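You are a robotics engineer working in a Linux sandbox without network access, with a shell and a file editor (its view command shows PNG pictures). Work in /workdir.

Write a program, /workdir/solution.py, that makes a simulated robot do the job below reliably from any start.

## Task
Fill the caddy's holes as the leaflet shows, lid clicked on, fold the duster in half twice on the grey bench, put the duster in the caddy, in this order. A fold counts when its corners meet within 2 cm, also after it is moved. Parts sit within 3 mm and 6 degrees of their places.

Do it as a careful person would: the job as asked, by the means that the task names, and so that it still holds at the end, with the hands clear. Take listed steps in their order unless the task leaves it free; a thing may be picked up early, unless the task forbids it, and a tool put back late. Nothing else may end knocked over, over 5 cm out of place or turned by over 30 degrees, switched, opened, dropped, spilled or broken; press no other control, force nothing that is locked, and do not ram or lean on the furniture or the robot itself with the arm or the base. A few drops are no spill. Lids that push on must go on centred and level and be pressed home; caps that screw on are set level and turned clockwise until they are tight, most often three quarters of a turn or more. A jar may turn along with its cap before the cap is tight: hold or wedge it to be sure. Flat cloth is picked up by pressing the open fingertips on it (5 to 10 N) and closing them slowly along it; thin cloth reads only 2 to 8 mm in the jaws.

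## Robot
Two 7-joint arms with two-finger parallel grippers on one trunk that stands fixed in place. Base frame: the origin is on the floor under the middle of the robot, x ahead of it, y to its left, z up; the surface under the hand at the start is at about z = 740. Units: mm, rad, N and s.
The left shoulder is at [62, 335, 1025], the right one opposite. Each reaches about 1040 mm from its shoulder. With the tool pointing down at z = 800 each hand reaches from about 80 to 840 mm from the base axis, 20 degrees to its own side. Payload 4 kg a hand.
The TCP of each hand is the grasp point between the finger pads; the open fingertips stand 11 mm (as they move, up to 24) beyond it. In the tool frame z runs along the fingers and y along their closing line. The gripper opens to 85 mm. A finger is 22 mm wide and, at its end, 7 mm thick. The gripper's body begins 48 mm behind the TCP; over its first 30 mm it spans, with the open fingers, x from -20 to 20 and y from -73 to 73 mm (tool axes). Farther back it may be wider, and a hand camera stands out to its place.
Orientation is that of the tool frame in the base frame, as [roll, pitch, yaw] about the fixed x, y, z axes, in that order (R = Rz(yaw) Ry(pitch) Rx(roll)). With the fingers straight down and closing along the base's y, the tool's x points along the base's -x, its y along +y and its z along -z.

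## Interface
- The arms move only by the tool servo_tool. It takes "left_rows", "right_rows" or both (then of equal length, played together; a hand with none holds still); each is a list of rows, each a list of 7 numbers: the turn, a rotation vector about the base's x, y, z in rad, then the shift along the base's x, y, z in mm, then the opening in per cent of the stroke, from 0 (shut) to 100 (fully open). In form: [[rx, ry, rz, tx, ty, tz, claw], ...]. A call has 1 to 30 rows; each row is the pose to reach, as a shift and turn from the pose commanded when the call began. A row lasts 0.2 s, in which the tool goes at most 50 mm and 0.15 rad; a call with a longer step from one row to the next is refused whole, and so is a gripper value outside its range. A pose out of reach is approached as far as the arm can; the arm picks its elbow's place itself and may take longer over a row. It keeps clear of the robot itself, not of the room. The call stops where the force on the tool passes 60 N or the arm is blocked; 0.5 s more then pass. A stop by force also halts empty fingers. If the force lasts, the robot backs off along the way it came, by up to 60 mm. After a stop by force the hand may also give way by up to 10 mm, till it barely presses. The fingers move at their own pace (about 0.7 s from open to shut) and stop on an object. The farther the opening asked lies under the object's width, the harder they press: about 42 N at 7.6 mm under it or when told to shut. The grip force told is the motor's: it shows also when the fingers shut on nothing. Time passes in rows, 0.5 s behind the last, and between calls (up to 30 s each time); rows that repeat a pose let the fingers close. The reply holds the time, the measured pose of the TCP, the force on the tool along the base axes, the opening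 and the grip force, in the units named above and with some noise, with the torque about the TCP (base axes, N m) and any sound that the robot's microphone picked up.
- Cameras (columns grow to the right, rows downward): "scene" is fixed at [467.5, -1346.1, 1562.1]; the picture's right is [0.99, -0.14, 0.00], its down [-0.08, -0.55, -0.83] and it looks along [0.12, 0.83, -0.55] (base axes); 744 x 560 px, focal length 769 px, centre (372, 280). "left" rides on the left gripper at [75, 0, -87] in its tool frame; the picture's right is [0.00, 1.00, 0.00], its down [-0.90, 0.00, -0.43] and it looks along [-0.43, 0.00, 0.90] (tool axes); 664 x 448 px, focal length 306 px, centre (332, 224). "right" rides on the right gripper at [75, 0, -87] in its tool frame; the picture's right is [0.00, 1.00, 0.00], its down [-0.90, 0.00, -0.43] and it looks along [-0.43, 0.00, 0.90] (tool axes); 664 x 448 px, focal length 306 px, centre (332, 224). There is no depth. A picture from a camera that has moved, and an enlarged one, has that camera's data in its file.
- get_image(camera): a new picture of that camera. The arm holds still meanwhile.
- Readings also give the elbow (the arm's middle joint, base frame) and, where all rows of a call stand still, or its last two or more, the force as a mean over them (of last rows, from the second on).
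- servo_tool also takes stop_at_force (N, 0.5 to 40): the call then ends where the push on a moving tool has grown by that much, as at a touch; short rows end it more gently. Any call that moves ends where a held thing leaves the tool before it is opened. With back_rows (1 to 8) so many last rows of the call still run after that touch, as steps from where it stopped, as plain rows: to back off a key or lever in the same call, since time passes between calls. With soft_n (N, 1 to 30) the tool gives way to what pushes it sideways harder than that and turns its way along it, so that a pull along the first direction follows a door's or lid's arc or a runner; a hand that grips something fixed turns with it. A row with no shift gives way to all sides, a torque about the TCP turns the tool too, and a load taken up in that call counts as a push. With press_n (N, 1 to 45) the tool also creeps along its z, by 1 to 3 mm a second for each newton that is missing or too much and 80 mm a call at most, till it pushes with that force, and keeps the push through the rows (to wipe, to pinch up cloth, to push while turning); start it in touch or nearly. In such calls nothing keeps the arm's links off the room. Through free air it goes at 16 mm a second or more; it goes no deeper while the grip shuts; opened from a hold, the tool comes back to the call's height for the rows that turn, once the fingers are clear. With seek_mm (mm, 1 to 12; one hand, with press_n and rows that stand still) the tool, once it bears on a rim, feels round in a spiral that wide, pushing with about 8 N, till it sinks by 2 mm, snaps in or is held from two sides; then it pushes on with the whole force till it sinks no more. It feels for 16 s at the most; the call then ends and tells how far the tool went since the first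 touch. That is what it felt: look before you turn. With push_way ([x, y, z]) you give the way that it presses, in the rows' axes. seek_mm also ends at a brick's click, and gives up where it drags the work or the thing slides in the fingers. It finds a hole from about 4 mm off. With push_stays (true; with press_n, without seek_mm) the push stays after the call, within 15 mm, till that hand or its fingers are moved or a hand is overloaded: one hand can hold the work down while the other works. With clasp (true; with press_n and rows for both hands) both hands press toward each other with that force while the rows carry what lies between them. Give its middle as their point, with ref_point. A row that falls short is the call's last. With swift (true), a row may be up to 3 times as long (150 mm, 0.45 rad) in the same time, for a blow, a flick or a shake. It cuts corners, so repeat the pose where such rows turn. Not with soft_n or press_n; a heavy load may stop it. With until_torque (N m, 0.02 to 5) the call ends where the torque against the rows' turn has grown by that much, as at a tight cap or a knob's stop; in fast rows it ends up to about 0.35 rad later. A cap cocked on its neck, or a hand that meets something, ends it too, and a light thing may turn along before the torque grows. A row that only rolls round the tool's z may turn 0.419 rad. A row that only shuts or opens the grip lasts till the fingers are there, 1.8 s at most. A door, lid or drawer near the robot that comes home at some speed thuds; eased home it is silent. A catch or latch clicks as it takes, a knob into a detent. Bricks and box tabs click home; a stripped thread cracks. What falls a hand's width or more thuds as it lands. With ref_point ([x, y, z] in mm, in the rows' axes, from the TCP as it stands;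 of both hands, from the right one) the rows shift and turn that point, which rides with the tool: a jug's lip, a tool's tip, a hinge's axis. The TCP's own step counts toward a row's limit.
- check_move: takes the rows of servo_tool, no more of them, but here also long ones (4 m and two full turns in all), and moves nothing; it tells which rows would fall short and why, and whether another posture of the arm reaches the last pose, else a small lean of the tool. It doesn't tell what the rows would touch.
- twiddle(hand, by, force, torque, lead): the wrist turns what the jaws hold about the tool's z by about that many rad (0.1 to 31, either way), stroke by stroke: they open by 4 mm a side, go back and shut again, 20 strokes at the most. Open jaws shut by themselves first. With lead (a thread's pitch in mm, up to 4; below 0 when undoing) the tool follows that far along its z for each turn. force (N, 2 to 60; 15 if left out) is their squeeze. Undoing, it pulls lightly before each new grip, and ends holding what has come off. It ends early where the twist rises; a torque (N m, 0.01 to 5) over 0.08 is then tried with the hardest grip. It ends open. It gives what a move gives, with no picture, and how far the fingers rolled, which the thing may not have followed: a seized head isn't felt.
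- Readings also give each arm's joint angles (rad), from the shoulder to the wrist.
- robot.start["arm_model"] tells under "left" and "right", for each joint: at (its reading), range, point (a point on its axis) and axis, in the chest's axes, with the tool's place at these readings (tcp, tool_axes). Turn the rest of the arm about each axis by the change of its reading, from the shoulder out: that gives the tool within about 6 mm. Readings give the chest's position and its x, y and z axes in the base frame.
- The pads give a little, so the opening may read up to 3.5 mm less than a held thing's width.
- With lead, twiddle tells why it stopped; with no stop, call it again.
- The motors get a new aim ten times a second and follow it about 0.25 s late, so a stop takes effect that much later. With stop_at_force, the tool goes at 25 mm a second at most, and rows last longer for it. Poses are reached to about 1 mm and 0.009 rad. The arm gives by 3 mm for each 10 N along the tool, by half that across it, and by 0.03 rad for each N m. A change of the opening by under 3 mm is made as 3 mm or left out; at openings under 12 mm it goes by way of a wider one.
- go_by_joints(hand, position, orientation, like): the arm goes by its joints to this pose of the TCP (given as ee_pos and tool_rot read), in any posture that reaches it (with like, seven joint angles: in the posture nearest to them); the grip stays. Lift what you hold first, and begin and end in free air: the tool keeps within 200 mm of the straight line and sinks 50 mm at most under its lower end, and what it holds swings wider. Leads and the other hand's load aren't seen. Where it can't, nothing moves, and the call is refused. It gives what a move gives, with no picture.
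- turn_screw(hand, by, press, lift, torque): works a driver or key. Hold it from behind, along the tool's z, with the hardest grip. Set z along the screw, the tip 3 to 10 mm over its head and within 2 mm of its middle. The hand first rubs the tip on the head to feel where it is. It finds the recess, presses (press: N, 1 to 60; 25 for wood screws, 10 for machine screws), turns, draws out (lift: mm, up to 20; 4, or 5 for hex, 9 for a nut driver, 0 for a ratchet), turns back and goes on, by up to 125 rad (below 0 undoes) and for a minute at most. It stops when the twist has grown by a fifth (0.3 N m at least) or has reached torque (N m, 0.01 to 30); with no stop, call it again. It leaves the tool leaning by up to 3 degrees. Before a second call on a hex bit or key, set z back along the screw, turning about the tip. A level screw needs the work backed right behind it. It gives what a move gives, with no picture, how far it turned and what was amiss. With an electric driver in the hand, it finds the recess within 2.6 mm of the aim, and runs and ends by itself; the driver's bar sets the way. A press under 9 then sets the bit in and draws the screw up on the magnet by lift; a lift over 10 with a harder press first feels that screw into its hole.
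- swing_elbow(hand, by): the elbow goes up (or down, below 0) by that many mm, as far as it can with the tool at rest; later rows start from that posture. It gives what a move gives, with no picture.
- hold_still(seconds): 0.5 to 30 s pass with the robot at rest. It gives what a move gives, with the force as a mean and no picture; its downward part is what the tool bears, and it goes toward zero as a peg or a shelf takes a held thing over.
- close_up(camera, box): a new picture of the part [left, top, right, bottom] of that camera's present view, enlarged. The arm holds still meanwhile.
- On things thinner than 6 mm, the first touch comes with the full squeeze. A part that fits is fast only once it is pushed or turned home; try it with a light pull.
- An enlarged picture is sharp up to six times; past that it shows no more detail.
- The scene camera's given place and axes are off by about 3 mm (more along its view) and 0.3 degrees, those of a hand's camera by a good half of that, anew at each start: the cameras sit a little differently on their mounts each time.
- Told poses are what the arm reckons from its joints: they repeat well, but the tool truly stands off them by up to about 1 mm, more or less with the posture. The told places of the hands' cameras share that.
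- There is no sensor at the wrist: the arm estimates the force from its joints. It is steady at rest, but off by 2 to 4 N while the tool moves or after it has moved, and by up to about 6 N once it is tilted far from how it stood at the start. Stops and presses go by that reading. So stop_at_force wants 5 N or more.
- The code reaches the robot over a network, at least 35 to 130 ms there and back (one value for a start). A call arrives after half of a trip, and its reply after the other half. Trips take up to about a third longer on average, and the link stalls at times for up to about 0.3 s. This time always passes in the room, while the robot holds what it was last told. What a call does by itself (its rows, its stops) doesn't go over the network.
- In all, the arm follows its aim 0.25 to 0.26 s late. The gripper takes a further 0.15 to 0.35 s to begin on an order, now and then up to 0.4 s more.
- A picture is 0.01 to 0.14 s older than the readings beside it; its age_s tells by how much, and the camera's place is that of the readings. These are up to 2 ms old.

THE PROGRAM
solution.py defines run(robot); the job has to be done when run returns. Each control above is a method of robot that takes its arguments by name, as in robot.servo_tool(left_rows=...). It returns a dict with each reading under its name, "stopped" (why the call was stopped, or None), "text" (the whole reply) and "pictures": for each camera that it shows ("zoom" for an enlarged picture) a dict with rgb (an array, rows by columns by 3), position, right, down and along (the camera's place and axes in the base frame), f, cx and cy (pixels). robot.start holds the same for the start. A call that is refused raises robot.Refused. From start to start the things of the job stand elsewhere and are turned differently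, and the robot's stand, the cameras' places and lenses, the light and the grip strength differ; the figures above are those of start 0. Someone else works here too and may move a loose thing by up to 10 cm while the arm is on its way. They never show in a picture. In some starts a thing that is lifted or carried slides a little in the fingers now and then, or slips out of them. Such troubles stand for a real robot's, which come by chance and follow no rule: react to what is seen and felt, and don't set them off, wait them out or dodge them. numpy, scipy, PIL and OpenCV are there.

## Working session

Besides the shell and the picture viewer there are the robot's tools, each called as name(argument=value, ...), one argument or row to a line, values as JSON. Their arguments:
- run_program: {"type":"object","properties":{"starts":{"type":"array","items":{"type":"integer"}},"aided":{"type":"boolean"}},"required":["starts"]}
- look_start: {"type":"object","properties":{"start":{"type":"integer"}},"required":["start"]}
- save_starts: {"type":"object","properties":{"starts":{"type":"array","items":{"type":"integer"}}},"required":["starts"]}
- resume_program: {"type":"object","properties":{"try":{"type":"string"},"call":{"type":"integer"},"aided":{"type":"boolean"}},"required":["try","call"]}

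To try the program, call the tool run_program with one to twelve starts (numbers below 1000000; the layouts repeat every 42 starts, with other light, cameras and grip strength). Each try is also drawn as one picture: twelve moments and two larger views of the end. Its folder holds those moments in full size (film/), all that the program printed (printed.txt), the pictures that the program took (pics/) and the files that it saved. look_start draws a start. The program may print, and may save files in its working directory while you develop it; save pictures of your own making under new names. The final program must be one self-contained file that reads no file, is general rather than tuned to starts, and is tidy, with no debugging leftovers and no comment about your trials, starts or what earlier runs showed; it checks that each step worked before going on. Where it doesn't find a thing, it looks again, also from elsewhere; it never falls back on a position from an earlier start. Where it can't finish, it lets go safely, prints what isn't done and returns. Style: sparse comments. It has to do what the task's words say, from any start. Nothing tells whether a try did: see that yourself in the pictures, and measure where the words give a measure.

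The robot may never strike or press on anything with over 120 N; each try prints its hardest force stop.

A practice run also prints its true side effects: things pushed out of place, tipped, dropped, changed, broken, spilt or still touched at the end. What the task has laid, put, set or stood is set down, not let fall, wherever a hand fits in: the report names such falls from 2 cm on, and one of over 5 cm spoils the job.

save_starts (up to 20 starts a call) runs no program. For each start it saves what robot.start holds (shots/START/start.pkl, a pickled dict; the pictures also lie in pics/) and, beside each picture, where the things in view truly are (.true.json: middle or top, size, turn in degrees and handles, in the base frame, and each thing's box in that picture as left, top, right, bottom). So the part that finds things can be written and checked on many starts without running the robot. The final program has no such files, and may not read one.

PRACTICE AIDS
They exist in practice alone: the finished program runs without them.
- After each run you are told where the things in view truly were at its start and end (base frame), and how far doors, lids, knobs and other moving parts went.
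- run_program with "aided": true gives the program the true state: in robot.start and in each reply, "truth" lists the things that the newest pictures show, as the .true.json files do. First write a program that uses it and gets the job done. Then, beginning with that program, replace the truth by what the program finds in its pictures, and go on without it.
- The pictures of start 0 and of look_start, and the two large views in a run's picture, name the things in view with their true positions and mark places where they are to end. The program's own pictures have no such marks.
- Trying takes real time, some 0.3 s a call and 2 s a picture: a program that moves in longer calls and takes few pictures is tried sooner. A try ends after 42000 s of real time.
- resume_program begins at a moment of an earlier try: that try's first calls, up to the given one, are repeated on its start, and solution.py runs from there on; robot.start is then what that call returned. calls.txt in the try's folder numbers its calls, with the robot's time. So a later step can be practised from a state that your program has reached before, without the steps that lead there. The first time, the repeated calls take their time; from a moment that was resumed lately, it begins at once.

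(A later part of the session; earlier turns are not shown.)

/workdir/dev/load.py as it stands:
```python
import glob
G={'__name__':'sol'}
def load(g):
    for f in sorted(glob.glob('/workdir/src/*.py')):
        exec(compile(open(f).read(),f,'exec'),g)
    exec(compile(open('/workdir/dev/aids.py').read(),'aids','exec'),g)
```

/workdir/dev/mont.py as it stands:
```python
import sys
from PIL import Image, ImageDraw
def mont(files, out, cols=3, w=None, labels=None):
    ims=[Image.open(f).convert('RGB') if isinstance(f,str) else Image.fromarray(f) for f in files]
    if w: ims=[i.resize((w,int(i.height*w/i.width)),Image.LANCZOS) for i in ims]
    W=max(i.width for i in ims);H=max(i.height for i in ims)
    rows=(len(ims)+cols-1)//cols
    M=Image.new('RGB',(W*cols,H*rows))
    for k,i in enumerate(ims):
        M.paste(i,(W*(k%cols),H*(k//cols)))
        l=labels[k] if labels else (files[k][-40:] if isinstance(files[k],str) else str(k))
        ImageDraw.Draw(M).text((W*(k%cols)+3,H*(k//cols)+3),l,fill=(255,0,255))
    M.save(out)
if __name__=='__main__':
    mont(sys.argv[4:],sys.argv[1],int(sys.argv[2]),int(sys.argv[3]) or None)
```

```bash
cd /workdir && cat src/c_world.py; cat dev/aids.py dev/env.py dev/cl.sh
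```

```text
SIZES = {"can": (26.0, 42.0), "lid": (27.0, 11.0), "stick": (13.0, 56.0), "bar": (16.0, 62.0), "brush": (12.0, 83.0)}
# For each part: its width in the jaws, the height on it that is gripped, and how far the fingertips pass that.
GRIPS = {"can": (52.0, 30.0, 8.5), "lid": (53.5, 6.5, 4.2), "stick": (26.0, 40.0, 14.0),
         "bar": (24.0, 43.0, 15.0), "brush": (20.0, 39.0, 14.0)}
PARK = {hand: (np.array([385.0, 510.0 * SIDE[hand], 950.0]), tool_axes(0.0)) for hand in HANDS}


def hand_balls(width):
    """Balls (x, y, z, radius) that fill a hand, in its tool frame; the first sixteen are the pads."""
    half, tip = width / 2, fingertip(width)
    finger = [(x, half + 3, tip - z, 5) for x in (-6, 6) for z in (5, 14, 23, 32)]
    links = [(0, half + 7, tip - 26, 9), (0, 46, -78, 21), (0, 15, -68, 20), (55, 28, -148, 24)]
    links += [ball for x in (-6, 6) for ball in ((x, half + 18, tip - 50, 14), (x, half / 2 + 36, -56, 15))]
    body = [(80, 0, -97, 23), (-42, 0, -95, 24), (0, 0, -310, 56)] + [(0, 0, -z, 43) for z in range(118, 300, 32)]
    mirrored = [[(x, y * side, z, r) for x, y, z, r in balls for side in (1, -1)] for balls in (finger, links)]
    return np.array(mirrored[0] + mirrored[1] + body, float)


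def placed(balls, pos, axes):
    return np.c_[pos + balls[:, :3] @ axes.T, balls[:, 3]]


def forearm_balls(hand, joints):
    points = chain(hand, joints)[0]
    return np.c_[np.linspace(points[5], points[3], 6), np.linspace(55, 70, 6)]


def box_distance(*overhangs):
    overhangs = np.stack(np.broadcast_arrays(*overhangs))
    return np.linalg.norm(np.maximum(overhangs, 0), axis=0) + np.minimum(overhangs.max(0), 0)


def into(frame, points):
    """The two level coordinates of points in a frame given as x, y and yaw."""
    off = np.asarray(points)[..., :2] - frame[:2]
    return off @ way(frame[2]), off @ across(way(frame[2]))


def out_of(frame, points):
    points = np.array(points, float)
    points[..., :2] = frame[:2] + points[..., :2] @ np.array([way(frame[2]), across(way(frame[2]))])
    return points


def part_hull(name, origin, axes, margin=2.0):
    radius, height = SIZES[name]
    return origin + np.array([at((radius + margin) * way(a), z) for a in np.arange(0, 6.28, 0.4)
                              for z in (-margin, height + margin)]) @ axes.T


def part_balls(name, origin, axes):
    radius, height = SIZES[name]
    if name in ("can", "lid"):
        balls = [(*(radius - 5) * way(a), z, 5) for a in np.arange(0, 6.28, 0.785) for z in (5, height - 5)]
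    else:
        balls = [(0, 0, z, radius) for z in np.linspace(radius, height - radius, 4)]
    return placed(np.array(balls, float), origin, axes)


def is_lying(axes):
    return abs(axes[2, 2]) < 0.5


def resting(name, ground, lying):
    """Makes rows of x, y and yaw into poses of a part that stands, or lies with its top towards yaw."""
    width, height, _ = GRIPS[name]
    if lying:
        return standing(lambda rows: ground(rows) + width / 2, turn([0, math.pi / 2, 0]), height * UP)
    return standing(ground)


def pose_of(poses, row):
    origins, axes = poses(np.array([row], float))
    return origins[0], axes[0]


def row_of(name, origin, axes):
    return at(origin + GRIPS[name][1] * axes[:, 2], bearing(axes[:, 2 if is_lying(axes) else 0]))


class Workplace:
    """What stands where, and how the hands get about among it."""

    def __init__(self, rig):
        self.rig = rig
        self.bench = self.caddy = self.leaflet = None
        self.parts = {}
        self.heap = np.zeros((0, 2))

    def bench_margin(self, points):
        u, v = into(self.bench, points)
        return np.minimum(BENCH_HALF[0] - np.abs(u), BENCH_HALF[1] - np.abs(v))

    def ground(self, points):
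        """The height that a thing at these places rests on."""
        u, v = into(self.caddy, points)
        return np.where((np.abs(u) < 113) & (np.abs(v) < 155), np.where(v < -71, BLOCK_TOP, CADDY_FLOOR), BENCH_Z)

    def caddy_distance(self, points):
        u, v = into(self.caddy, points)
        tray = np.maximum(np.abs(u), np.abs(v - TRAY_MIDDLE[1]))
        return np.minimum(box_distance(np.abs(u) - 113, np.abs(v + 113) - 42, points[..., 2] - BLOCK_TOP),
                          box_distance(np.abs(tray - 109) - 4, points[..., 2] - TRAY_TOP))

    def leaflet_distance(self, points):
        u, v = into(self.leaflet, points)
        height = points[..., 2] - BENCH_Z
        return box_distance(np.abs(u) - 214, np.max([0.5 * height - 0.866 * (v + 104), height - 270, v - 100], 0))

    def room_on_bench(self, points):
        """How far these places on the bench are from its edges, the caddy and the leaflet."""
        u, v = into(self.caddy, points)
        p, q = into(self.leaflet, points)
        return np.min([self.bench_margin(points), box_distance(np.abs(u) - 113, np.abs(v) - 155),
                       box_distance(np.abs(p) - 214, np.maximum(-104 - q, q - 400))], 0)

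    def arm_balls(self, hand):
        rig = self.rig
        return np.r_[placed(hand_balls(rig.width(hand)), rig.pos(hand), rig.axes(hand)), forearm_balls(hand, rig.joints(hand))]

    def clearance(self, balls, skip=(), others=None):
        """The least distance from these balls to anything but the bench, the duster and the skipped things."""
        points, radii = balls[:, :3], balls[:, 3]
        u, v = into(self.bench, points)
        distances = [self.leaflet_distance(points), BENCH_HALF[0] + 50 - u, BENCH_HALF[1] + 180 - v]
        if "caddy" not in skip and self.caddy is not None:
            distances.append(self.caddy_distance(points))
        for name, (origin, axes) in self.parts.items():
            if name not in skip:
                radius, height = SIZES[name]
                x, y, z = ((points - origin) @ axes).T
                distances.append(box_distance(np.hypot(x, y) - radius, np.abs(z - height / 2) - height / 2))
        if others is not None:
            distances.append((np.linalg.norm(points[:, None] - others[:, :3], axis=2) - others[:, 3]).min(1) - 25)
        return float((np.min(distances, 0) - radii).min())

    def heap_distance(self, balls):
        if not len(self.heap):
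            return 999.0
        level = np.linalg.norm(balls[:, None, :2] - self.heap, axis=2).min(1)
        return float((box_distance(level - 4, balls[:, 2] - BENCH_Z - 60) - balls[:, 3]).min())

    def route(self, hand, pos, axes, balls, loaded):
        """The fault and the waypoints of the best way to a pose; a load stays low, over the bench and beside the duster."""
        rig = self.rig
        start, others = rig.pos(hand), self.arm_balls(OTHER[hand])

        def room(pose):
            now = placed(balls, *pose)
            return min(self.clearance(now, others=others), self.heap_distance(now) + 10)

        def ease(joints):
            return min(self.clearance(forearm_balls(hand, joints), others=others) - 10, 60 * (1.25 - joint_strain(joints)))

        def footing(pose):
            below = at(pose[0] + 20 * pose[1][:, 2], BENCH_Z)
            return min(self.bench_margin(below), self.heap_distance(np.array([[*below, 0]])))

        ends = (start, rig.axes(hand)), (pos, axes)
        wanted = min(12.0 if loaded else 18.0, min(map(room, ends)) - 1)
        sure, easy = min(40.0, min(map(footing, ends)) - 1), min(0.0, ease(rig.joints(hand)) - 3)
        halfway, half_turned = next(rig.legs(hand, [(pos, axes)]))[0](0.5)
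        outward = unit((halfway - SHOULDER[hand])[:2])
        upright = tool_axes(split_axes(half_turned)[0])
        best = math.inf, None
        for height, (radius, turned) in itertools.product(
                (0, 860, 915, 970, 1050), ((0, None), (520, half_turned), (400, half_turned), (630, half_turned), (520, upright))):
            goals = [(at(start, height), None)] * bool(height > start[2] + 5)
            if radius:
                goals.append((at(SHOULDER[hand][:2] + radius * outward, max(height, halfway[2])), turned))
            goals += [(at(pos, height), axes)] * bool(height > pos[2] + 5) + [(pos, axes)]
            poses = rig.poses_along(hand, goals)
            fault = max(0, wanted - min(map(room, poses)))
            if loaded:
                fault += max(0, sure - min(map(footing, poses))) / 20
            if fault < best[0] - 0.1:
                fault += max(0, easy - min(map(ease, rehearse(hand, rig.joints(hand), poses))))
            if fault < best[0] - 0.1:
                best = fault, goals
            if fault < 0.1:
                break
        return best

    def travel(self, hand, pos, axes, claw=None, load=None):
        """Brings a hand through free air to a pose; load is balls in its tool frame."""
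        rig = self.rig
        loaded = load is not None
        balls = np.concatenate([hand_balls(max(rig.width(hand), claw or 0))] + [load] * loaded)
        if rig.is_at(hand, pos, axes, 1.0) and claw in (None, rig.claw[hand]):
            return
        for attempt in range(3):
            if attempt == 2 and not loaded:
                self.unwind(hand)
            self.straighten(hand, 40 if attempt == 0 else 2)
            fault, goals = self.route(hand, pos, axes, balls, loaded)
            if fault > 4:
                note("ROUTE fault", hand, attempt, float(fault), pos, rig.joints(hand))
            if fault > (4, 8, 16)[attempt]:
                continue
            held = rig.width(hand)
            rig.follow({hand: goals}, {hand: claw}, 140 if loaded else 185)
            if loaded and rig.width(hand) < held - 2.5:
                raise Failed("the load left the fingers")
            if rig.is_at(hand, pos, axes):
                return
        raise Failed(f"the {hand} hand did not reach its place")

    def straighten(self, hand, sag):
        """Brings an arm's elbow back up if it has sunk by more than sag."""
        rig = self.rig
        top = chain(hand, plain_posture(hand, rig.pos(hand), rig.axes(hand)))[0][3, 2]
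        sunk = top - chain(hand, rig.joints(hand))[0][3, 2]
        if sunk > sag:
            with contextlib.suppress(rig.robot.Refused):
                rig.call("swing_elbow", hand=hand, by=float(sunk))

    def unwind(self, hand):
        """Lifts an empty hand well clear and brings its arm back into the plain posture."""
        rig = self.rig
        rig.shift(hand, max(0.0, 1030 - rig.pos(hand)[2]) * UP)
        with contextlib.suppress(rig.robot.Refused):
            rig.unwind(hand, np.array([460.0, 310.0 * SIDE[hand], 1060.0]), tool_axes(0.0))

    def park(self, hand):
        if norm(self.rig.pos(hand) - PARK[hand][0]) > 10:
            self.travel(hand, *PARK[hand], claw=STROKE)

    def viewpoint(self, hand, point, height, unlike=()):
        """A pose from which a hand's camera looks down on a point, away from the given camera places."""
        outward = bearing(point - SHOULDER[hand])
        now = split_axes(self.rig.axes(hand))[0]
        others, balls = self.arm_balls(OTHER[hand]), hand_balls(STROKE)
        best = None
        for swing, pitch, scale in itertools.product(np.arange(-2.4, 2.5, 0.4), (-0.25, 0, 0.2, 0.45, 0.7), (1, 0.75)):
            axes = tool_axes(outward + swing, pitch)
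            sight = axes @ CAMERA_AXES @ [0, -0.27, 1]
            camera = point + sight * scale * height / sight[2]
            pos = camera - axes @ CAMERA_AT
            effort = strain(hand, pos, axes)
            cost = effort + 20 * max(effort - 0.9, 0) + 4 * norm(sight[:2]) ** 2 + 3 * (1 - scale)
            cost += 0.2 * abs(wrap(outward + swing - now)) + sum(max(0, 3 - norm(camera - u) / 50) for u in unlike)
            if best is None or cost < best[0]:
                cost += max(0, 25 - self.clearance(placed(balls, pos, axes), others=others))
            if best is None or cost < best[0]:
                best = cost, pos, axes
        return best[1:]

    def overlook(self, point, height=420.0, unlike=(), hand=None):
        point = at(point, BENCH_Z)
        hand = hand or ("left" if point[1] > 0 else "right")
        if abs(self.rig.pos(OTHER[hand])[1] - point[1]) < 330:
            self.park(OTHER[hand])
        self.travel(hand, *self.viewpoint(hand, point, height, unlike), claw=STROKE)
        return self.picture(hand)

    def picture(self, camera):
        view = self.rig.look(camera)
        view.balance(self.rig.cast.get(camera), self.bench_box())
        corners = lattice(*[(-0.9, 0.9)] * 3)
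        balls = np.concatenate([self.arm_balls(hand) for hand in HANDS if hand != camera])
        return view.without([ball[:3] + ball[3] * corners for ball in balls])

    def bench_box(self):
        return self.bench[:2] - BENCH_HALF, self.bench[:2] + [60, BENCH_HALF[1]]

    def survey(self):
        """Finds the bench, the leaflet and the caddy, and returns views of the bench."""
        rig = self.rig
        first = [rig.view_of(camera, rig.robot.start["pictures"][camera]) for camera in HANDS]
        views = []
        for x, y in ((530, 330), (560, 170), (500, 450)):
            rig.follow({hand: [(at((x, y * SIDE[hand]), 1075), tool_axes(0.0, 0.15))] for hand in HANDS})
            views += [rig.look(hand) for hand in HANDS]
            wide = first + views + [rig.look("scene")]
            if self.find_furniture(wide):
                break
        else:
            raise Failed("the bench and the leaflet were not found")
        for view in wide:
            view.balance(None, self.bench_box())
        for hand, view in zip(HANDS, views[-2:]):
            rig.cast[hand] = view.cast
            rig.mount[hand] = mount_offset([view, rig.peer(hand, rig.pos(hand), 45)], rig.width(hand))
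        rig.cast["scene"] = wide[-1].cast
        views += [self.overlook(self.bench[:2] + [-170, y]) for y in (380, -40)]
        if not self.find_caddy(wide + views[-2:]):
            self.seek_caddy()
        self.find_heap(views)
        return views

    def find_furniture(self, views):
        rows = lattice(np.arange(450, 1000, 7), np.arange(-550, 550, 7), [0])
        self.bench, bench_score = search(bench_shape(), views, standing(), rows, (1, 1, 0.001), 5, 2)
        rows = lattice(np.arange(0, 320, 20), np.arange(-440, 440, 20), np.arange(-2.17, -0.9, 0.12)) + self.bench
        self.leaflet, leaflet_score = search(leaflet_shape(), views, standing(), rows, (1, 1, 0.005), 10, 2)
        note("furniture", self.bench, bench_score, self.leaflet, leaflet_score)
        return bench_score > 0.25 and leaflet_score > 0.28

    def find_caddy(self, views):
        rows = lattice(np.arange(-270, 220, 16), np.arange(-540, 540, 16), np.arange(0, 6.28, 0.175)) + self.bench
        found, score = search(caddy_shape(), views, standing(), rows, (1, 1, 0.008), 8, 1.5)
        note("caddy", found, score)
        if score > 0.35:
            self.set_caddy(found)
        return score > 0.35

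    def seek_caddy(self):
        places = [self.bench[:2] + [-120, y] for y in (-330, -100, 150, 400)]
        for place in places if self.caddy is None else [self.caddy[:2]] + places:
            if self.find_caddy([self.overlook(place)]):
                return
        raise Failed("the caddy was not found")

    def set_caddy(self, frame):
        """Takes the caddy's new place, with the parts that are in it."""
        for name, (origin, axes) in self.parts.items():
            u, v = into(self.caddy, origin)
            if abs(u) < 113 and abs(v) < 155:
                self.parts[name] = out_of(frame, [u, v, origin[2]]), turn((frame[2] - self.caddy[2]) * UP) @ axes
        self.caddy = np.array(frame[:3])

    def find_heap(self, views):
        places = out_of(self.bench, lattice(np.arange(-380, 300, 6), np.arange(-640, 640, 6), [BENCH_Z + 14]))
        seen = sum(view.shows(places).astype(int) for view in views)
        yellow = sum(sample(view.yellow() * view.open, view.project(places)) for view in views)
        self.heap = places[(yellow > 0.6 * seen) & (seen > 0), :2]

    def hulls(self, but=None):
        """Points round the leaflet and round each known part."""
        board = [leaflet_point(x, rise) for x in (-218, 218) for rise in (-0.03, 1.02)] + [(218, 104, 0), (-218, 104, 0)]
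        parts = [part_hull(name, *pose) for name, pose in self.parts.items() if name != but]
        return [out_of(self.leaflet, np.add(board, BENCH_Z * UP))] + parts

    def spot_part(self, name, views, places, lying=False):
        """The score and the pose of the best match of a part at or between these places."""
        yaws = np.arange(0, 6.28, 0.314) if lying else (0, 0.52, 1.05) if name == "bar" else (0,)
        rows = np.concatenate([np.c_[places[:, :2], np.full(len(places), yaw)] for yaw in yaws])
        poses, spin = resting(name, self.ground, lying), 0.04 if lying else 0.07 * (name == "bar")
        row, score = search(SHAPES[name], [view.without(self.hulls(name), self.heap) for view in views], poses, rows, (1, 1, spin), 3, 1.2)
        note("spot", name, lying, row, score)
        return score, pose_of(poses, row)

    def find_parts(self, views):
        places = out_of(self.bench, lattice(np.arange(-345, 260, 4), np.arange(-605, 605, 4)))
        places = places[self.room_on_bench(places) > 5]
        views = [view.without([out_of(self.caddy, lattice((-115, 115), (-157, 157), (BENCH_Z, TRAY_TOP)))]) for view in views]
        for name in ("bar", "can", "stick", "lid", "brush"):
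            score, pose = self.spot_part(name, views, places)
            if score > 0.33:
                self.parts[name] = pose

    def seek_part(self, name, near, empty):
        """Looks for a part, standing or lying, first near a place and then all over, but not at the empty spots."""
        middles = [self.bench[:2] + [x, y] for x in (-200, 20) for y in (0, 380, -380)]
        for middle in middles if near is None else [near[:2]] + middles:
            with contextlib.suppress(Failed):
                views = [self.overlook(middle, 360)]
                views.append(self.overlook(middle, 360, [views[0].origin]))
                places = at(middle, BENCH_Z + 15) + lattice(np.arange(-220, 221, 4), np.arange(-240, 241, 4), [0])
                pixels = np.array([view.project(places) for view in views])
                inside = np.all((pixels > 35) & (pixels < views[0].size - 35), 2).any(0) & (self.bench_margin(places) > 8)
                for spot in empty:
                    inside &= np.linalg.norm(places[:, :2] - spot, axis=1) > 14
                rests = (False,) if name == "lid" else (False, True)
                score, pose = max((self.spot_part(name, views, places[inside], lying) for lying in rests), key=lambda match: match[0])
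                if score > 0.33:
                    self.parts[name] = pose
                    return
        raise Failed(f"the {name} was not found")
import time as _time, pickle as _pickle
np.set_printoptions(precision=1,suppress=True,linewidth=200)
def truth(rig,name):
    for t in rig.state.get('truth') or []:
        if t['name']==name: return t
def corners(rig):
    t=truth(rig,'duster')
    return None if t is None else np.array(t['own_corners'])
def zoom_scene(rig,p,r=250):
    v=View(rig.robot.start['pictures']['scene']) if 'scene' in rig.robot.start['pictures'] else getattr(rig,'_sv',None) or rig.look('scene')
    rig._sv=v
    c=v.project(p); s=r*v.f/norm(p-v.origin)
    return rig.look('scene',[max(0,c[0]-s*1.33),max(0,c[1]-s),min(744,c[0]+s*1.33),min(560,c[1]+s)])
def show(rig,tag):
    t=truth(rig,'duster')
    print(tag,'t=%.0f'%rig.state['clock'],'real %.0f'%(_time.time()-_T0),'w',rig.width('left'),rig.width('right'),None if t is None else (np.array(t['own_corners']).astype(int).tolist(),t['lies_open'],{k:v for k,v in t.items() if k not in('name','centre','corners','own_corners','lies_open','box')}),rig.state['stopped'] or '')
_T0=_time.time()
_RIG=[None]
def note(*a):
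    r=_RIG[0]
    s=' '.join(('%.2f'%x if isinstance(x,float) else np.array2string(x,precision=2 if abs(x).max()<20 else 1) if isinstance(x,np.ndarray) and x.size else str(x)) for x in a).replace('\n','')
    if r is None: print(s); return
    with open('notes.txt','a') as f: f.write('[%d t%.0f] %s\n'%(getattr(r,'_n',0),r.state.get('clock',0),s))
_STD=('clock','left_','right_','chest','left joints','right joints','taken')
_call0=Rig.call
def _call(self,name,**a):
    _RIG[0]=self; self._n=getattr(self,'_n',0)+1; t0=_time.time()
    try: r=_call0(self,name,**a)
    except Exception as e:
        note('REFUSED',name,str(e)[:300]); raise
    extra=' | '.join(l for l in r['text'].split('\n') if not l.startswith(_STD) and 'times; it has' not in l and not (l.startswith('hardest press') and l==getattr(self,'_hp',None)))
    for l in r['text'].split('\n'):
        if l.startswith('hardest press'): self._hp=l
    hs=[h for h in HANDS if h+'_rows' in a or a.get('hand')==h]
    with open('trace.txt','a') as f:
        f.write('%d t%.1f (%.0fs) %s %s '%(self._n,self.state['clock'],_time.time()-_T0,name,{k:(len(v) if k.endswith('_rows') and isinstance(v,list) else v) for k,v in a.items()}))
        for h in hs:
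            hd,ln=split_axes(self.axes(h)); f.write('%s %s hd%.0f lean%s w%.1f F%s J%s '%(h[0],self.pos(h),math.degrees(hd),np.round(np.degrees(ln)),self.width(h),self.force(h),np.array(self.state[h+'_joint angles'])))
        t=truth(self,'duster')
        if t and hs: f.write(' C%s'%np.array(t['own_corners']).astype(int).tolist())
        f.write(' '+extra+'\n')
    if extra and 'changed by as much as was asked' not in extra and not (extra.startswith('stops so far') and '|' not in extra): note('  >>',extra[:260])
    if 'camera' in a:
        c=a['camera']
        with open('views.pkl','ab') as f: _pickle.dump((self._n,c,(self.pos(c),self.axes(c),self.width(c),self.mount[c]) if c in HANDS else None,self.cast.get(c),{k:v for k,v in self.state.items() if k not in('pictures','text','arm_model')}),f)
    return r
Rig.call=_call
def checkpoint(place,tag,extra=None):
    r=place.rig
    _pickle.dump(dict(n=r._n,extra=extra,sig=np.r_[r.pos('left'),r.pos('right'),r.state['clock']],lens={h:__import__('types').SimpleNamespace(size=v.size,f=v.f,centre=v.centre) for h,v in r.lens.items()},claw=r.claw,mount=r.mount,cast=r.cast,place={k:v for k,v in place.__dict__.items() if k!='rig'}),open('cp_%s.pkl'%tag,'wb'))
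    note('CHECKPOINT',tag)
TN={'can':'blue polish can','lid':'can lid','stick':'white lime stick','bar':'red rouge bar','brush':'dabbing brush'}
def true_hold(rig,hand,name,origin,axes):
    t=truth(rig,TN[name])
    if not t: return ''
    d=np.array(t['centre'])-origin-SIZES[name][1]/2*axes[:,2]
    return 'TRUE(tool) %s tilt %s pitch %.1f'%(rig.axes(hand).T@d,t['tilt'],rig.axes(hand)[2,0])
def restore(robot):
    import glob
    for f in sorted(glob.glob('/workdir/runs/*/cp_*.pkl'))[::-1]:
        d=_pickle.load(open(f,'rb'))
        if 'sig' in d and abs(np.array(d['sig'])-np.r_[robot.start['left_ee_pos'],robot.start['right_ee_pos'],robot.start['clock']]).max()<2.5:
            r=Rig(robot); r.claw,r.mount,r.cast,r.lens,r._n=d['claw'],d['mount'],d['cast'],d['lens'],d['n']
            p=Workplace(r); p.__dict__.update(d['place']); p.extra=d.get('extra'); _RIG[0]=r; note('restored',f); return p
def cnote(c,tag):
    t=truth(c.rig,'duster'); k=np.array(t['own_corners'])
    note(tag,k.astype(int).tolist(),'sides',[int(norm(k[i]-k[i-1])) for i in range(4)],'open',t['lies_open'],'top',t['top_z'],'w',c.rig.width('left'),c.rig.width('right'))
def startno():
    import os,re
    return int(re.search(r'start(\d+)',os.getcwd()).group(1))

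def tipinfo(rig,t):
    k=corners(rig); d=np.linalg.norm(k[:,:2]-t[0],axis=1); j=int(d.argmin())
    return (j,int(d[j]),round(float(t[3]),1))
import sys,pickle,json,glob,os; sys.path.insert(0,'/workdir/dev')
import load; load.load(globals())
from mont import mont
from PIL import Image
def mkview(d):
    v=View.__new__(View); v.__dict__.update(d); return v
def fileview(png):
    d=json.load(open(png[:-4]+'.json')); d['rgb']=np.array(Image.open(png).convert('RGB')); return View(d)
def true_of(s):
    T={}
    for k in (s%42,s%42+42,s%42+84):
        for f in glob.glob(f'/workdir/shots/{k}/pics/*.true.json'):
            for t in json.load(open(f))['things']: T[t['name']]=t
    return T
def mkview(d,cast=None):
    return View(dict(rgb=d['rgb'],position=d['origin'],right=d['frame'][:,0],down=d['frame'][:,1],along=d['frame'][:,2],f=d['f'],cx=d['centre'][0]+.5,cy=d['centre'][1]+.5),cast)
def draw(im,v,shape,origins,axes,col=(0,255,0),k=1):
    p,t,seen=shape.outline(v,origins,axes)
    for q in v.project(p[0][seen[0]]):
        if abs(q).max()<5000: cv2.circle(im,tuple(np.round(((q+.5)*k-.5)*16).astype(int).tolist()),16,col,-1,cv2.LINE_AA,4)
    return im
def runviews(run):
    out={}
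    with open(f'/workdir/runs/{run}/views.pkl','rb') as f:
        while True:
            try: r=pickle.load(f)
            except EOFError: break
            out[r[0]]=r
    return out
def runfile(run,n):
    fs=sorted(f for f in glob.glob(f'/workdir/runs/{run}/pics/*.png') if not os.path.basename(f).startswith('000_'))
    fs.sort(key=lambda f:int(os.path.basename(f).split('_')[0]))
    ks=sorted(runviews(run)); return fs[len(fs)-len(ks)+ks.index(n)]
def runview(run,n):
    r=runviews(run)[n]; f=runfile(run,n)
    d=json.load(open(f[:-4]+'.json')); d['rgb']=np.array(Image.open(f).convert('RGB')); v=View(d,r[3])
    if r[2]: v.ride(*r[2])
    v.state=r[4]; v.cam=r[1]; v.hand=r[2]
    return v
def sheet(ims,cols,w=500,out='/workdir/tmp/a.png'):
    h=int(w*ims[0].shape[0]/ims[0].shape[1]); ims=[cv2.resize(np.ascontiguousarray(i),(w,h),interpolation=cv2.INTER_AREA) for i in ims]
    ims+= [0*ims[0]]*(-len(ims)%cols)
    Image.fromarray(np.vstack([np.hstack(ims[i:i+cols]) for i in range(0,len(ims),cols)])).save(out)
def layout(s):
    b,c,l,d,parts,box=pickle.load(open('/workdir/tmp/layouts.pkl','rb'))[s%42]
    p=Workplace(None); p.bench,p.caddy,p.leaflet=b,c,l; p.duster=d; p.start_parts=parts; p.box=box
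    p.parts={n:(at(out_of(c,HOLES[n]),CADDY_FLOOR),np.eye(3)) for n in HOLES}
    return p
def plan_im(p,polys=(),label=''):
    im=np.full((200,300,3),255,np.uint8); f=lambda q:np.c_[160-np.array(q)[:,1]/6.2,195-np.array(q)[:,0]/6.2].astype(np.int32)
    R=lambda fr,a,b,c=None:out_of(fr,[(a,b),(-a,b),(-a,-b if c is None else c),(a,-b if c is None else c)])
    cv2.polylines(im,[f(R(p.bench,360,620))],True,(0,0,0)); cv2.fillPoly(im,[f(R(p.caddy,113,155))],(200,150,90)); cv2.fillPoly(im,[f(R(p.caddy,113,-71,-155))],(130,60,30)); cv2.fillPoly(im,[f(R(p.leaflet,210,100))],(150,150,255))
    cv2.fillPoly(im,[f(p.box)],(240,220,0))
    for q in f(list(p.start_parts.values())): cv2.circle(im,tuple(q.tolist()),3,(0,0,200),-1)
    for h in HANDS: cv2.circle(im,tuple(f([SHOULDER[h]])[0].tolist()),int(712/6.2),(0,180,0))
    for q in polys: cv2.polylines(im,[f(q)],True,(255,0,0))
    cv2.putText(im,label,(2,12),0,0.45,(255,0,255)); return im
def looks(run,cams=('left',),r=260,mark=True):
    ims=[]
    for n,rec in sorted(runviews(run).items()):
        if rec[1] not in cams: continue
        v=runview(run,n); t=[t for t in v.state.get('truth') or [] if t['name']=='duster']
        if rec[1]=='scene':
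            h=v.rgb.shape[0]; im=cv2.resize(v.rgb[:,(v.rgb.shape[1]-h)//2:][:,:h],(520,520))
        else:
            y=v.yellow()
            if y.sum()<800: continue
            c=v.on_level(np.argwhere(y).mean(0)[::-1],742) if not t else t[0]['centre']
            s=np.linspace(r,-r,520); P=at(c,742)+np.dstack([*np.meshgrid(s,s,indexing='ij'),np.zeros((520,520))])
            im=cv2.remap(v.rgb,v.project(P).astype(np.float32),None,cv2.INTER_CUBIC)
            if t and mark:
                for i,k in enumerate(t[0]['own_corners']):
                    q=v.on_level(v.project(np.array(k)),742); cv2.circle(im,(int(260-(q[1]-c[1])*260/r),int(260-(q[0]-c[0])*260/r)),4,[(255,0,0),(0,160,0),(0,0,255),(255,255,255)][i],-1)
        cv2.putText(im,'%s %d'%(run,n),(4,22),0,0.7,(255,0,255),2); ims.append(im)
    return ims
#!/bin/bash
# compact cloth notes: dev/cl.sh runprefix [pattern]
P=${2:-"PASS\|pinched\|TROUB\|>>\|LOOK\|ROUTE\|SMOOTH\|CHECK"}
for r in /workdir/runs/$1*; do echo "== $(basename $r)"; sed -n '/CHECKPOINT filled\|restored/,$p' $r/notes.txt | tail -n +2 | grep "$P" | sed -e 's/ top .*//' -e 's/; the commanded.*//' -e 's/\(PASS.*\) | .*/\1/' -e 's/LOOK area \(....\).*/LOOK \1/' -e 's/^\[\([0-9]*\) t[0-9]*\]/\1/' -e 's/^[0-9]* PASS/P/' -e 's/the duster //' -e 's/stopped in row/row/' -e 's/the held thing left the tool/lost/' -e 's/  */ /g' -e 's/, /,/g' | tr '\n' '|' | sed 's/|\([0-9]* LOOK\)/\n\1/g' | cut -c1-${W:-230}; echo; done
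```

run_program(
  starts=[4,5,6,12,21,23,28,41],
  aided=true,
)

```text
start 4: the program ran to its end; ended at 545 s after 261 calls; force stops 0; side effects: none; picture: runs/019_start4/film.png
truly, at the start (base frame, mm): wooden caddy middle [634.0, -503.0, 757.0], turned -108.0 degrees; blue polish can middle [481.0, -99.0, 761.0], turned 99.0 degrees; white lime stick middle [486.0, 37.0, 768.0], turned 179.0 degrees; red rouge bar middle [405.0, -40.0, 771.0], turned 70.0 degrees; dabbing brush middle [422.0, -107.0, 781.0], turned 86.0 degrees; can lid middle [472.0, 186.0, 745.0], turned -57.0 degrees; duster middle [658.0, 51.0, 763.0], its own corners [[698.0, 135.0, 741.0], [663.0, 59.0, 741.0], [596.0, -84.0, 741.0], [603.0, 71.0, 749.0]], 19% lying open; grey bench top [725.0, -180.0, 740.0], turned -90.0 degrees; caddy top [674.0, -516.0, 746.0], turned -108.0 degrees; leaflet middle [853.0, -110.0, 873.0], turned -94.0 degrees
truly, at the end (base frame, mm): wooden caddy middle [634.0, -503.0, 757.0], turned -109.0 degrees; blue polish can middle [551.0, -396.0, 767.0], turned 66.0 degrees; white lime stick middle [529.0, -459.0, 774.0], turned -155.0 degrees; red rouge bar middle [512.0, -508.0, 777.0], turned -109.0 degrees; dabbing brush middle [498.0, -552.0, 788.0], turned -64.0 degrees; can lid middle [551.0, -396.0, 786.0], turned -30.0 degrees; duster middle [523.0, 0.0, 749.0], its own corners [[589.0, 177.0, 744.0], [569.0, 23.0, 741.0], [499.0, -201.0, 741.0], [607.0, 12.0, 741.0]], 36% lying open; grey bench top [725.0, -180.0, 740.0], turned -90.0 degrees; caddy top [674.0, -516.0, 746.0], turned -109.0 degrees; leaflet middle [853.0, -110.0, 873.0], turned -94.0 degrees
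the duster could not be spread

start 5: the program ran to its end; ended at 586 s after 293 calls; force stops 0; side effects: none; picture: runs/019_start5/film.png
truly, at the start (base frame, mm): wooden caddy middle [559.0, -523.0, 757.0], turned 161.0 degrees; blue polish can middle [435.0, -126.0, 761.0], turned 12.0 degrees; white lime stick middle [447.0, -248.0, 768.0], turned 166.0 degrees; red rouge bar middle [406.0, 65.0, 771.0], turned 19.0 degrees; dabbing brush middle [371.0, -206.0, 781.0], turned -175.0 degrees; can lid middle [479.0, -22.0, 745.0], turned -36.0 degrees; duster middle [637.0, 156.0, 760.0], its own corners [[661.0, 252.0, 741.0], [633.0, 172.0, 741.0], [598.0, 20.0, 741.0], [677.0, 135.0, 741.0]], 21% lying open; grey bench top [675.0, -180.0, 740.0], turned -90.0 degrees; caddy top [546.0, -562.0, 746.0], turned 161.0 degrees
truly, at the end (base frame, mm): wooden caddy middle [558.0, -524.0, 757.0], turned 161.0 degrees; blue polish can middle [664.0, -441.0, 767.0], turned -37.0 degrees; white lime stick middle [602.0, -420.0, 774.0], turned 131.0 degrees; red rouge bar middle [554.0, -404.0, 777.0], turned -19.0 degrees; dabbing brush middle [508.0, -389.0, 787.0], turned 149.0 degrees; can lid middle [664.0, -441.0, 786.0], turned -84.0 degrees; duster middle [503.0, -32.0, 749.0], its own corners [[452.0, 163.0, 741.0], [533.0, -62.0, 741.0], [566.0, -214.0, 750.0], [523.0, -39.0, 752.0]], 37% lying open; grey bench top [675.0, -180.0, 740.0], turned -90.0 degrees; caddy top [544.0, -564.0, 746.0], turned 161.0 degrees
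the duster could not be spread

start 6: the program ran to its end; ended at 620 s after 314 calls; force stops 0; side effects: none; picture: runs/019_start6/film.png
truly, at the start (base frame, mm): wooden caddy middle [544.0, -472.0, 757.0], turned -138.0 degrees; blue polish can middle [639.0, -86.0, 761.0], turned -46.0 degrees; white lime stick middle [558.0, -36.0, 768.0], turned -86.0 degrees; red rouge bar middle [445.0, 159.0, 771.0], turned 41.0 degrees; dabbing brush middle [457.0, 225.0, 781.0], turned -139.0 degrees; can lid middle [477.0, 288.0, 745.0], turned 11.0 degrees; duster middle [643.0, 153.0, 757.0], its own corners [[673.0, 258.0, 741.0], [668.0, 159.0, 741.0], [592.0, 7.0, 741.0], [685.0, 153.0, 762.0]], 22% lying open; grey bench top [675.0, -130.0, 740.0], turned -90.0 degrees; caddy top [572.0, -504.0, 746.0], turned -138.0 degrees
truly, at the end (base frame, mm): wooden caddy middle [545.0, -535.0, 757.0], turned -140.0 degrees; blue polish can middle [528.0, -401.0, 767.0], turned -111.0 degrees; white lime stick middle [478.0, -443.0, 774.0], turned -76.0 degrees; red rouge bar middle [439.0, -478.0, 777.0], turned 40.0 degrees; dabbing brush middle [403.0, -507.0, 787.0], turned -155.0 degrees; can lid middle [528.0, -401.0, 786.0], turned -39.0 degrees; duster middle [513.0, -7.0, 751.0], its own corners [[633.0, -163.0, 761.0], [517.0, -60.0, 742.0], [438.0, 126.0, 741.0], [488.0, -30.0, 766.0]], 37% lying open; grey bench top [675.0, -130.0, 740.0], turned -90.0 degrees; caddy top [572.0, -567.0, 746.0], turned -140.0 degrees
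the duster could not be spread

start 12: the program ran to its end; ended at 506 s after 262 calls; force stops 0; side effects: none; picture: runs/019_start12/film.png
truly, at the start (base frame, mm): wooden caddy middle [506.0, -410.0, 757.0], turned -80.0 degrees; blue polish can middle [457.0, -204.0, 761.0], turned -56.0 degrees; white lime stick middle [524.0, -107.0, 768.0], turned 125.0 degrees; red rouge bar middle [450.0, 48.0, 771.0], turned 20.0 degrees; dabbing brush middle [466.0, -106.0, 781.0], turned 159.0 degrees; can lid middle [442.0, 174.0, 745.0], turned -17.0 degrees; duster middle [612.0, 96.0, 759.0], its own corners [[605.0, 183.0, 741.0], [619.0, 101.0, 741.0], [616.0, -64.0, 741.0], [657.0, 104.0, 741.0]], 21% lying open; grey bench top [625.0, -180.0, 740.0], turned -90.0 degrees; caddy top [547.0, -403.0, 746.0], turned -80.0 degrees
truly, at the end (base frame, mm): wooden caddy middle [506.0, -410.0, 757.0], turned -80.0 degrees; blue polish can middle [382.0, -357.0, 767.0], turned -76.0 degrees; white lime stick middle [393.0, -421.0, 774.0], turned 14.0 degrees; red rouge bar middle [401.0, -472.0, 777.0], turned -81.0 degrees; dabbing brush middle [409.0, -518.0, 788.0], turned 48.0 degrees; can lid middle [382.0, -357.0, 786.0], turned -158.0 degrees; duster middle [450.0, -53.0, 747.0], its own corners [[474.0, -206.0, 741.0], [410.0, -220.0, 741.0], [551.0, 46.0, 751.0], [389.0, 53.0, 742.0]], 44% lying open; caddy top [547.0, -403.0, 746.0], turned -80.0 degrees
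the duster could not be spread

start 21: the program ran to its end; ended at 532 s after 266 calls; force stops 0; side effects: none; picture: runs/019_start21/film.png
truly, at the start (base frame, mm): wooden caddy middle [560.0, -427.0, 757.0], turned -147.0 degrees; blue polish can middle [440.0, 119.0, 761.0], turned -165.0 degrees; white lime stick middle [455.0, -145.0, 768.0], turned 70.0 degrees; red rouge bar middle [416.0, -15.0, 771.0], turned 55.0 degrees; dabbing brush middle [384.0, -122.0, 781.0], turned -94.0 degrees; can lid middle [436.0, 245.0, 745.0], turned -158.0 degrees; duster middle [651.0, 141.0, 760.0], its own corners [[682.0, 242.0, 741.0], [663.0, 145.0, 741.0], [612.0, 3.0, 741.0], [648.0, 116.0, 756.0]], 19% lying open; grey bench top [675.0, -180.0, 740.0], turned -90.0 degrees; caddy top [583.0, -462.0, 746.0], turned -147.0 degrees
truly, at the end (base frame, mm): wooden caddy middle [560.0, -427.0, 757.0], turned -147.0 degrees; blue polish can middle [561.0, -291.0, 767.0], turned 141.0 degrees; white lime stick middle [506.0, -327.0, 774.0], turned 68.0 degrees; red rouge bar middle [463.0, -356.0, 777.0], turned 33.0 degrees; dabbing brush middle [423.0, -381.0, 787.0], turned -91.0 degrees; can lid middle [561.0, -291.0, 786.0], turned 176.0 degrees; duster middle [502.0, 39.0, 750.0], its own corners [[447.0, 155.0, 755.0], [497.0, 21.0, 741.0], [539.0, -109.0, 746.0], [568.0, -41.0, 751.0]], 36% lying open; grey bench top [675.0, -180.0, 740.0], turned -90.0 degrees; caddy top [583.0, -462.0, 746.0], turned -147.0 degrees
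the duster could not be spread

start 23: the program ran to its end; ended at 568 s after 277 calls; force stops 0; side effects: none; picture: runs/019_start23/film.png
truly, at the start (base frame, mm): wooden caddy middle [579.0, -395.0, 757.0], turned 175.0 degrees; blue polish can middle [425.0, 250.0, 761.0], turned -20.0 degrees; white lime stick middle [438.0, 174.0, 768.0], turned -129.0 degrees; red rouge bar middle [493.0, 386.0, 771.0], turned 82.0 degrees; dabbing brush middle [381.0, -241.0, 781.0], turned 144.0 degrees; can lid middle [485.0, -103.0, 745.0], turned -158.0 degrees; duster middle [598.0, 232.0, 758.0], its own corners [[639.0, 336.0, 741.0], [602.0, 258.0, 741.0], [519.0, 102.0, 741.0], [639.0, 212.0, 752.0]], 23% lying open; grey bench top [675.0, -130.0, 740.0], turned -90.0 degrees; caddy top [575.0, -437.0, 746.0], turned 175.0 degrees
truly, at the end (base frame, mm): wooden caddy middle [580.0, -394.0, 757.0], turned 175.0 degrees; blue polish can middle [664.0, -289.0, 767.0], turned -40.0 degrees; white lime stick middle [598.0, -282.0, 774.0], turned 165.0 degrees; red rouge bar middle [547.0, -278.0, 777.0], turned -5.0 degrees; dabbing brush middle [498.0, -270.0, 788.0], turned 130.0 degrees; can lid middle [664.0, -289.0, 786.0], turned 165.0 degrees; duster middle [477.0, -28.0, 750.0], its own corners [[445.0, 191.0, 741.0], [499.0, -75.0, 741.0], [467.0, -213.0, 747.0], [567.0, -77.0, 741.0]], 37% lying open; grey bench top [675.0, -130.0, 740.0], turned -90.0 degrees; caddy top [576.0, -436.0, 746.0], turned 175.0 degrees
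the duster could not be spread

start 28: the program ran to its end; ended at 630 s after 321 calls; force stops 0; side effects: none; picture: runs/019_start28/film.png
truly, at the start (base frame, mm): wooden caddy middle [608.0, -470.0, 757.0], turned 133.0 degrees; blue polish can middle [506.0, -127.0, 761.0], turned 130.0 degrees; white lime stick middle [482.0, -231.0, 768.0], turned -114.0 degrees; red rouge bar middle [478.0, -10.0, 771.0], turned -105.0 degrees; dabbing brush middle [720.0, -246.0, 781.0], turned -43.0 degrees; can lid middle [480.0, 74.0, 745.0], turned -126.0 degrees; duster middle [709.0, 193.0, 756.0], its own corners [[779.0, 254.0, 741.0], [730.0, 201.0, 741.0], [634.0, 52.0, 741.0], [744.0, 155.0, 757.0]], 24% lying open; grey bench top [725.0, -130.0, 740.0], turned -90.0 degrees; caddy top [578.0, -499.0, 746.0], turned 133.0 degrees
truly, at the end (base frame, mm): wooden caddy middle [608.0, -469.0, 757.0], turned 134.0 degrees; blue polish can middle [740.0, -445.0, 767.0], turned 73.0 degrees; white lime stick middle [696.0, -397.0, 774.0], turned -175.0 degrees; red rouge bar middle [660.0, -360.0, 777.0], turned 134.0 degrees; dabbing brush middle [628.0, -326.0, 787.0], turned -90.0 degrees; can lid middle [540.0, -369.0, 767.0], turned 32.0 degrees; duster middle [550.0, 66.0, 750.0], its own corners [[515.0, 143.0, 744.0], [538.0, 8.0, 741.0], [607.0, -80.0, 758.0], [491.0, 2.0, 741.0]], 34% lying open; grey bench top [725.0, -130.0, 740.0], turned -90.0 degrees; caddy top [578.0, -498.0, 746.0], turned 134.0 degrees; leaflet middle [888.0, 1.0, 873.0], turned -90.0 degrees
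the duster could not be spread

start 41: the program ran to its end; ended at 543 s after 261 calls; force stops 0; side effects: none; picture: runs/019_start41/film.png
truly, at the start (base frame, mm): wooden caddy middle [613.0, -445.0, 757.0], turned 91.0 degrees; blue polish can middle [463.0, -24.0, 761.0], turned 86.0 degrees; white lime stick middle [643.0, -195.0, 768.0], turned 60.0 degrees; red rouge bar middle [463.0, 125.0, 771.0], turned 129.0 degrees; dabbing brush middle [512.0, 132.0, 781.0], turned -118.0 degrees; can lid middle [591.0, -98.0, 745.0], turned -80.0 degrees; duster middle [650.0, 304.0, 759.0], its own corners [[689.0, 382.0, 741.0], [673.0, 309.0, 741.0], [595.0, 159.0, 744.0], [695.0, 253.0, 741.0]], 22% lying open; grey bench top [725.0, -80.0, 740.0], turned -90.0 degrees; caddy top [571.0, -446.0, 746.0], turned 91.0 degrees
truly, at the end (base frame, mm): wooden caddy middle [613.0, -446.0, 757.0], turned 91.0 degrees; blue polish can middle [728.0, -518.0, 767.0], turned 13.0 degrees; white lime stick middle [726.0, -452.0, 774.0], turned 31.0 degrees; red rouge bar middle [726.0, -401.0, 777.0], turned 1.0 degrees; dabbing brush middle [725.0, -354.0, 788.0], turned 106.0 degrees; can lid middle [728.0, -518.0, 786.0], turned -124.0 degrees; duster middle [586.0, 3.0, 745.0], its own corners [[737.0, -137.0, 741.0], [454.0, -110.0, 762.0], [428.0, 104.0, 742.0], [701.0, 94.0, 754.0]], 76% lying open; grey bench top [725.0, -80.0, 740.0], turned -90.0 degrees; caddy top [571.0, -446.0, 746.0], turned 91.0 degrees; leaflet middle [890.0, -158.0, 873.0], turned -91.0 degrees
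the duster could not be spread
```

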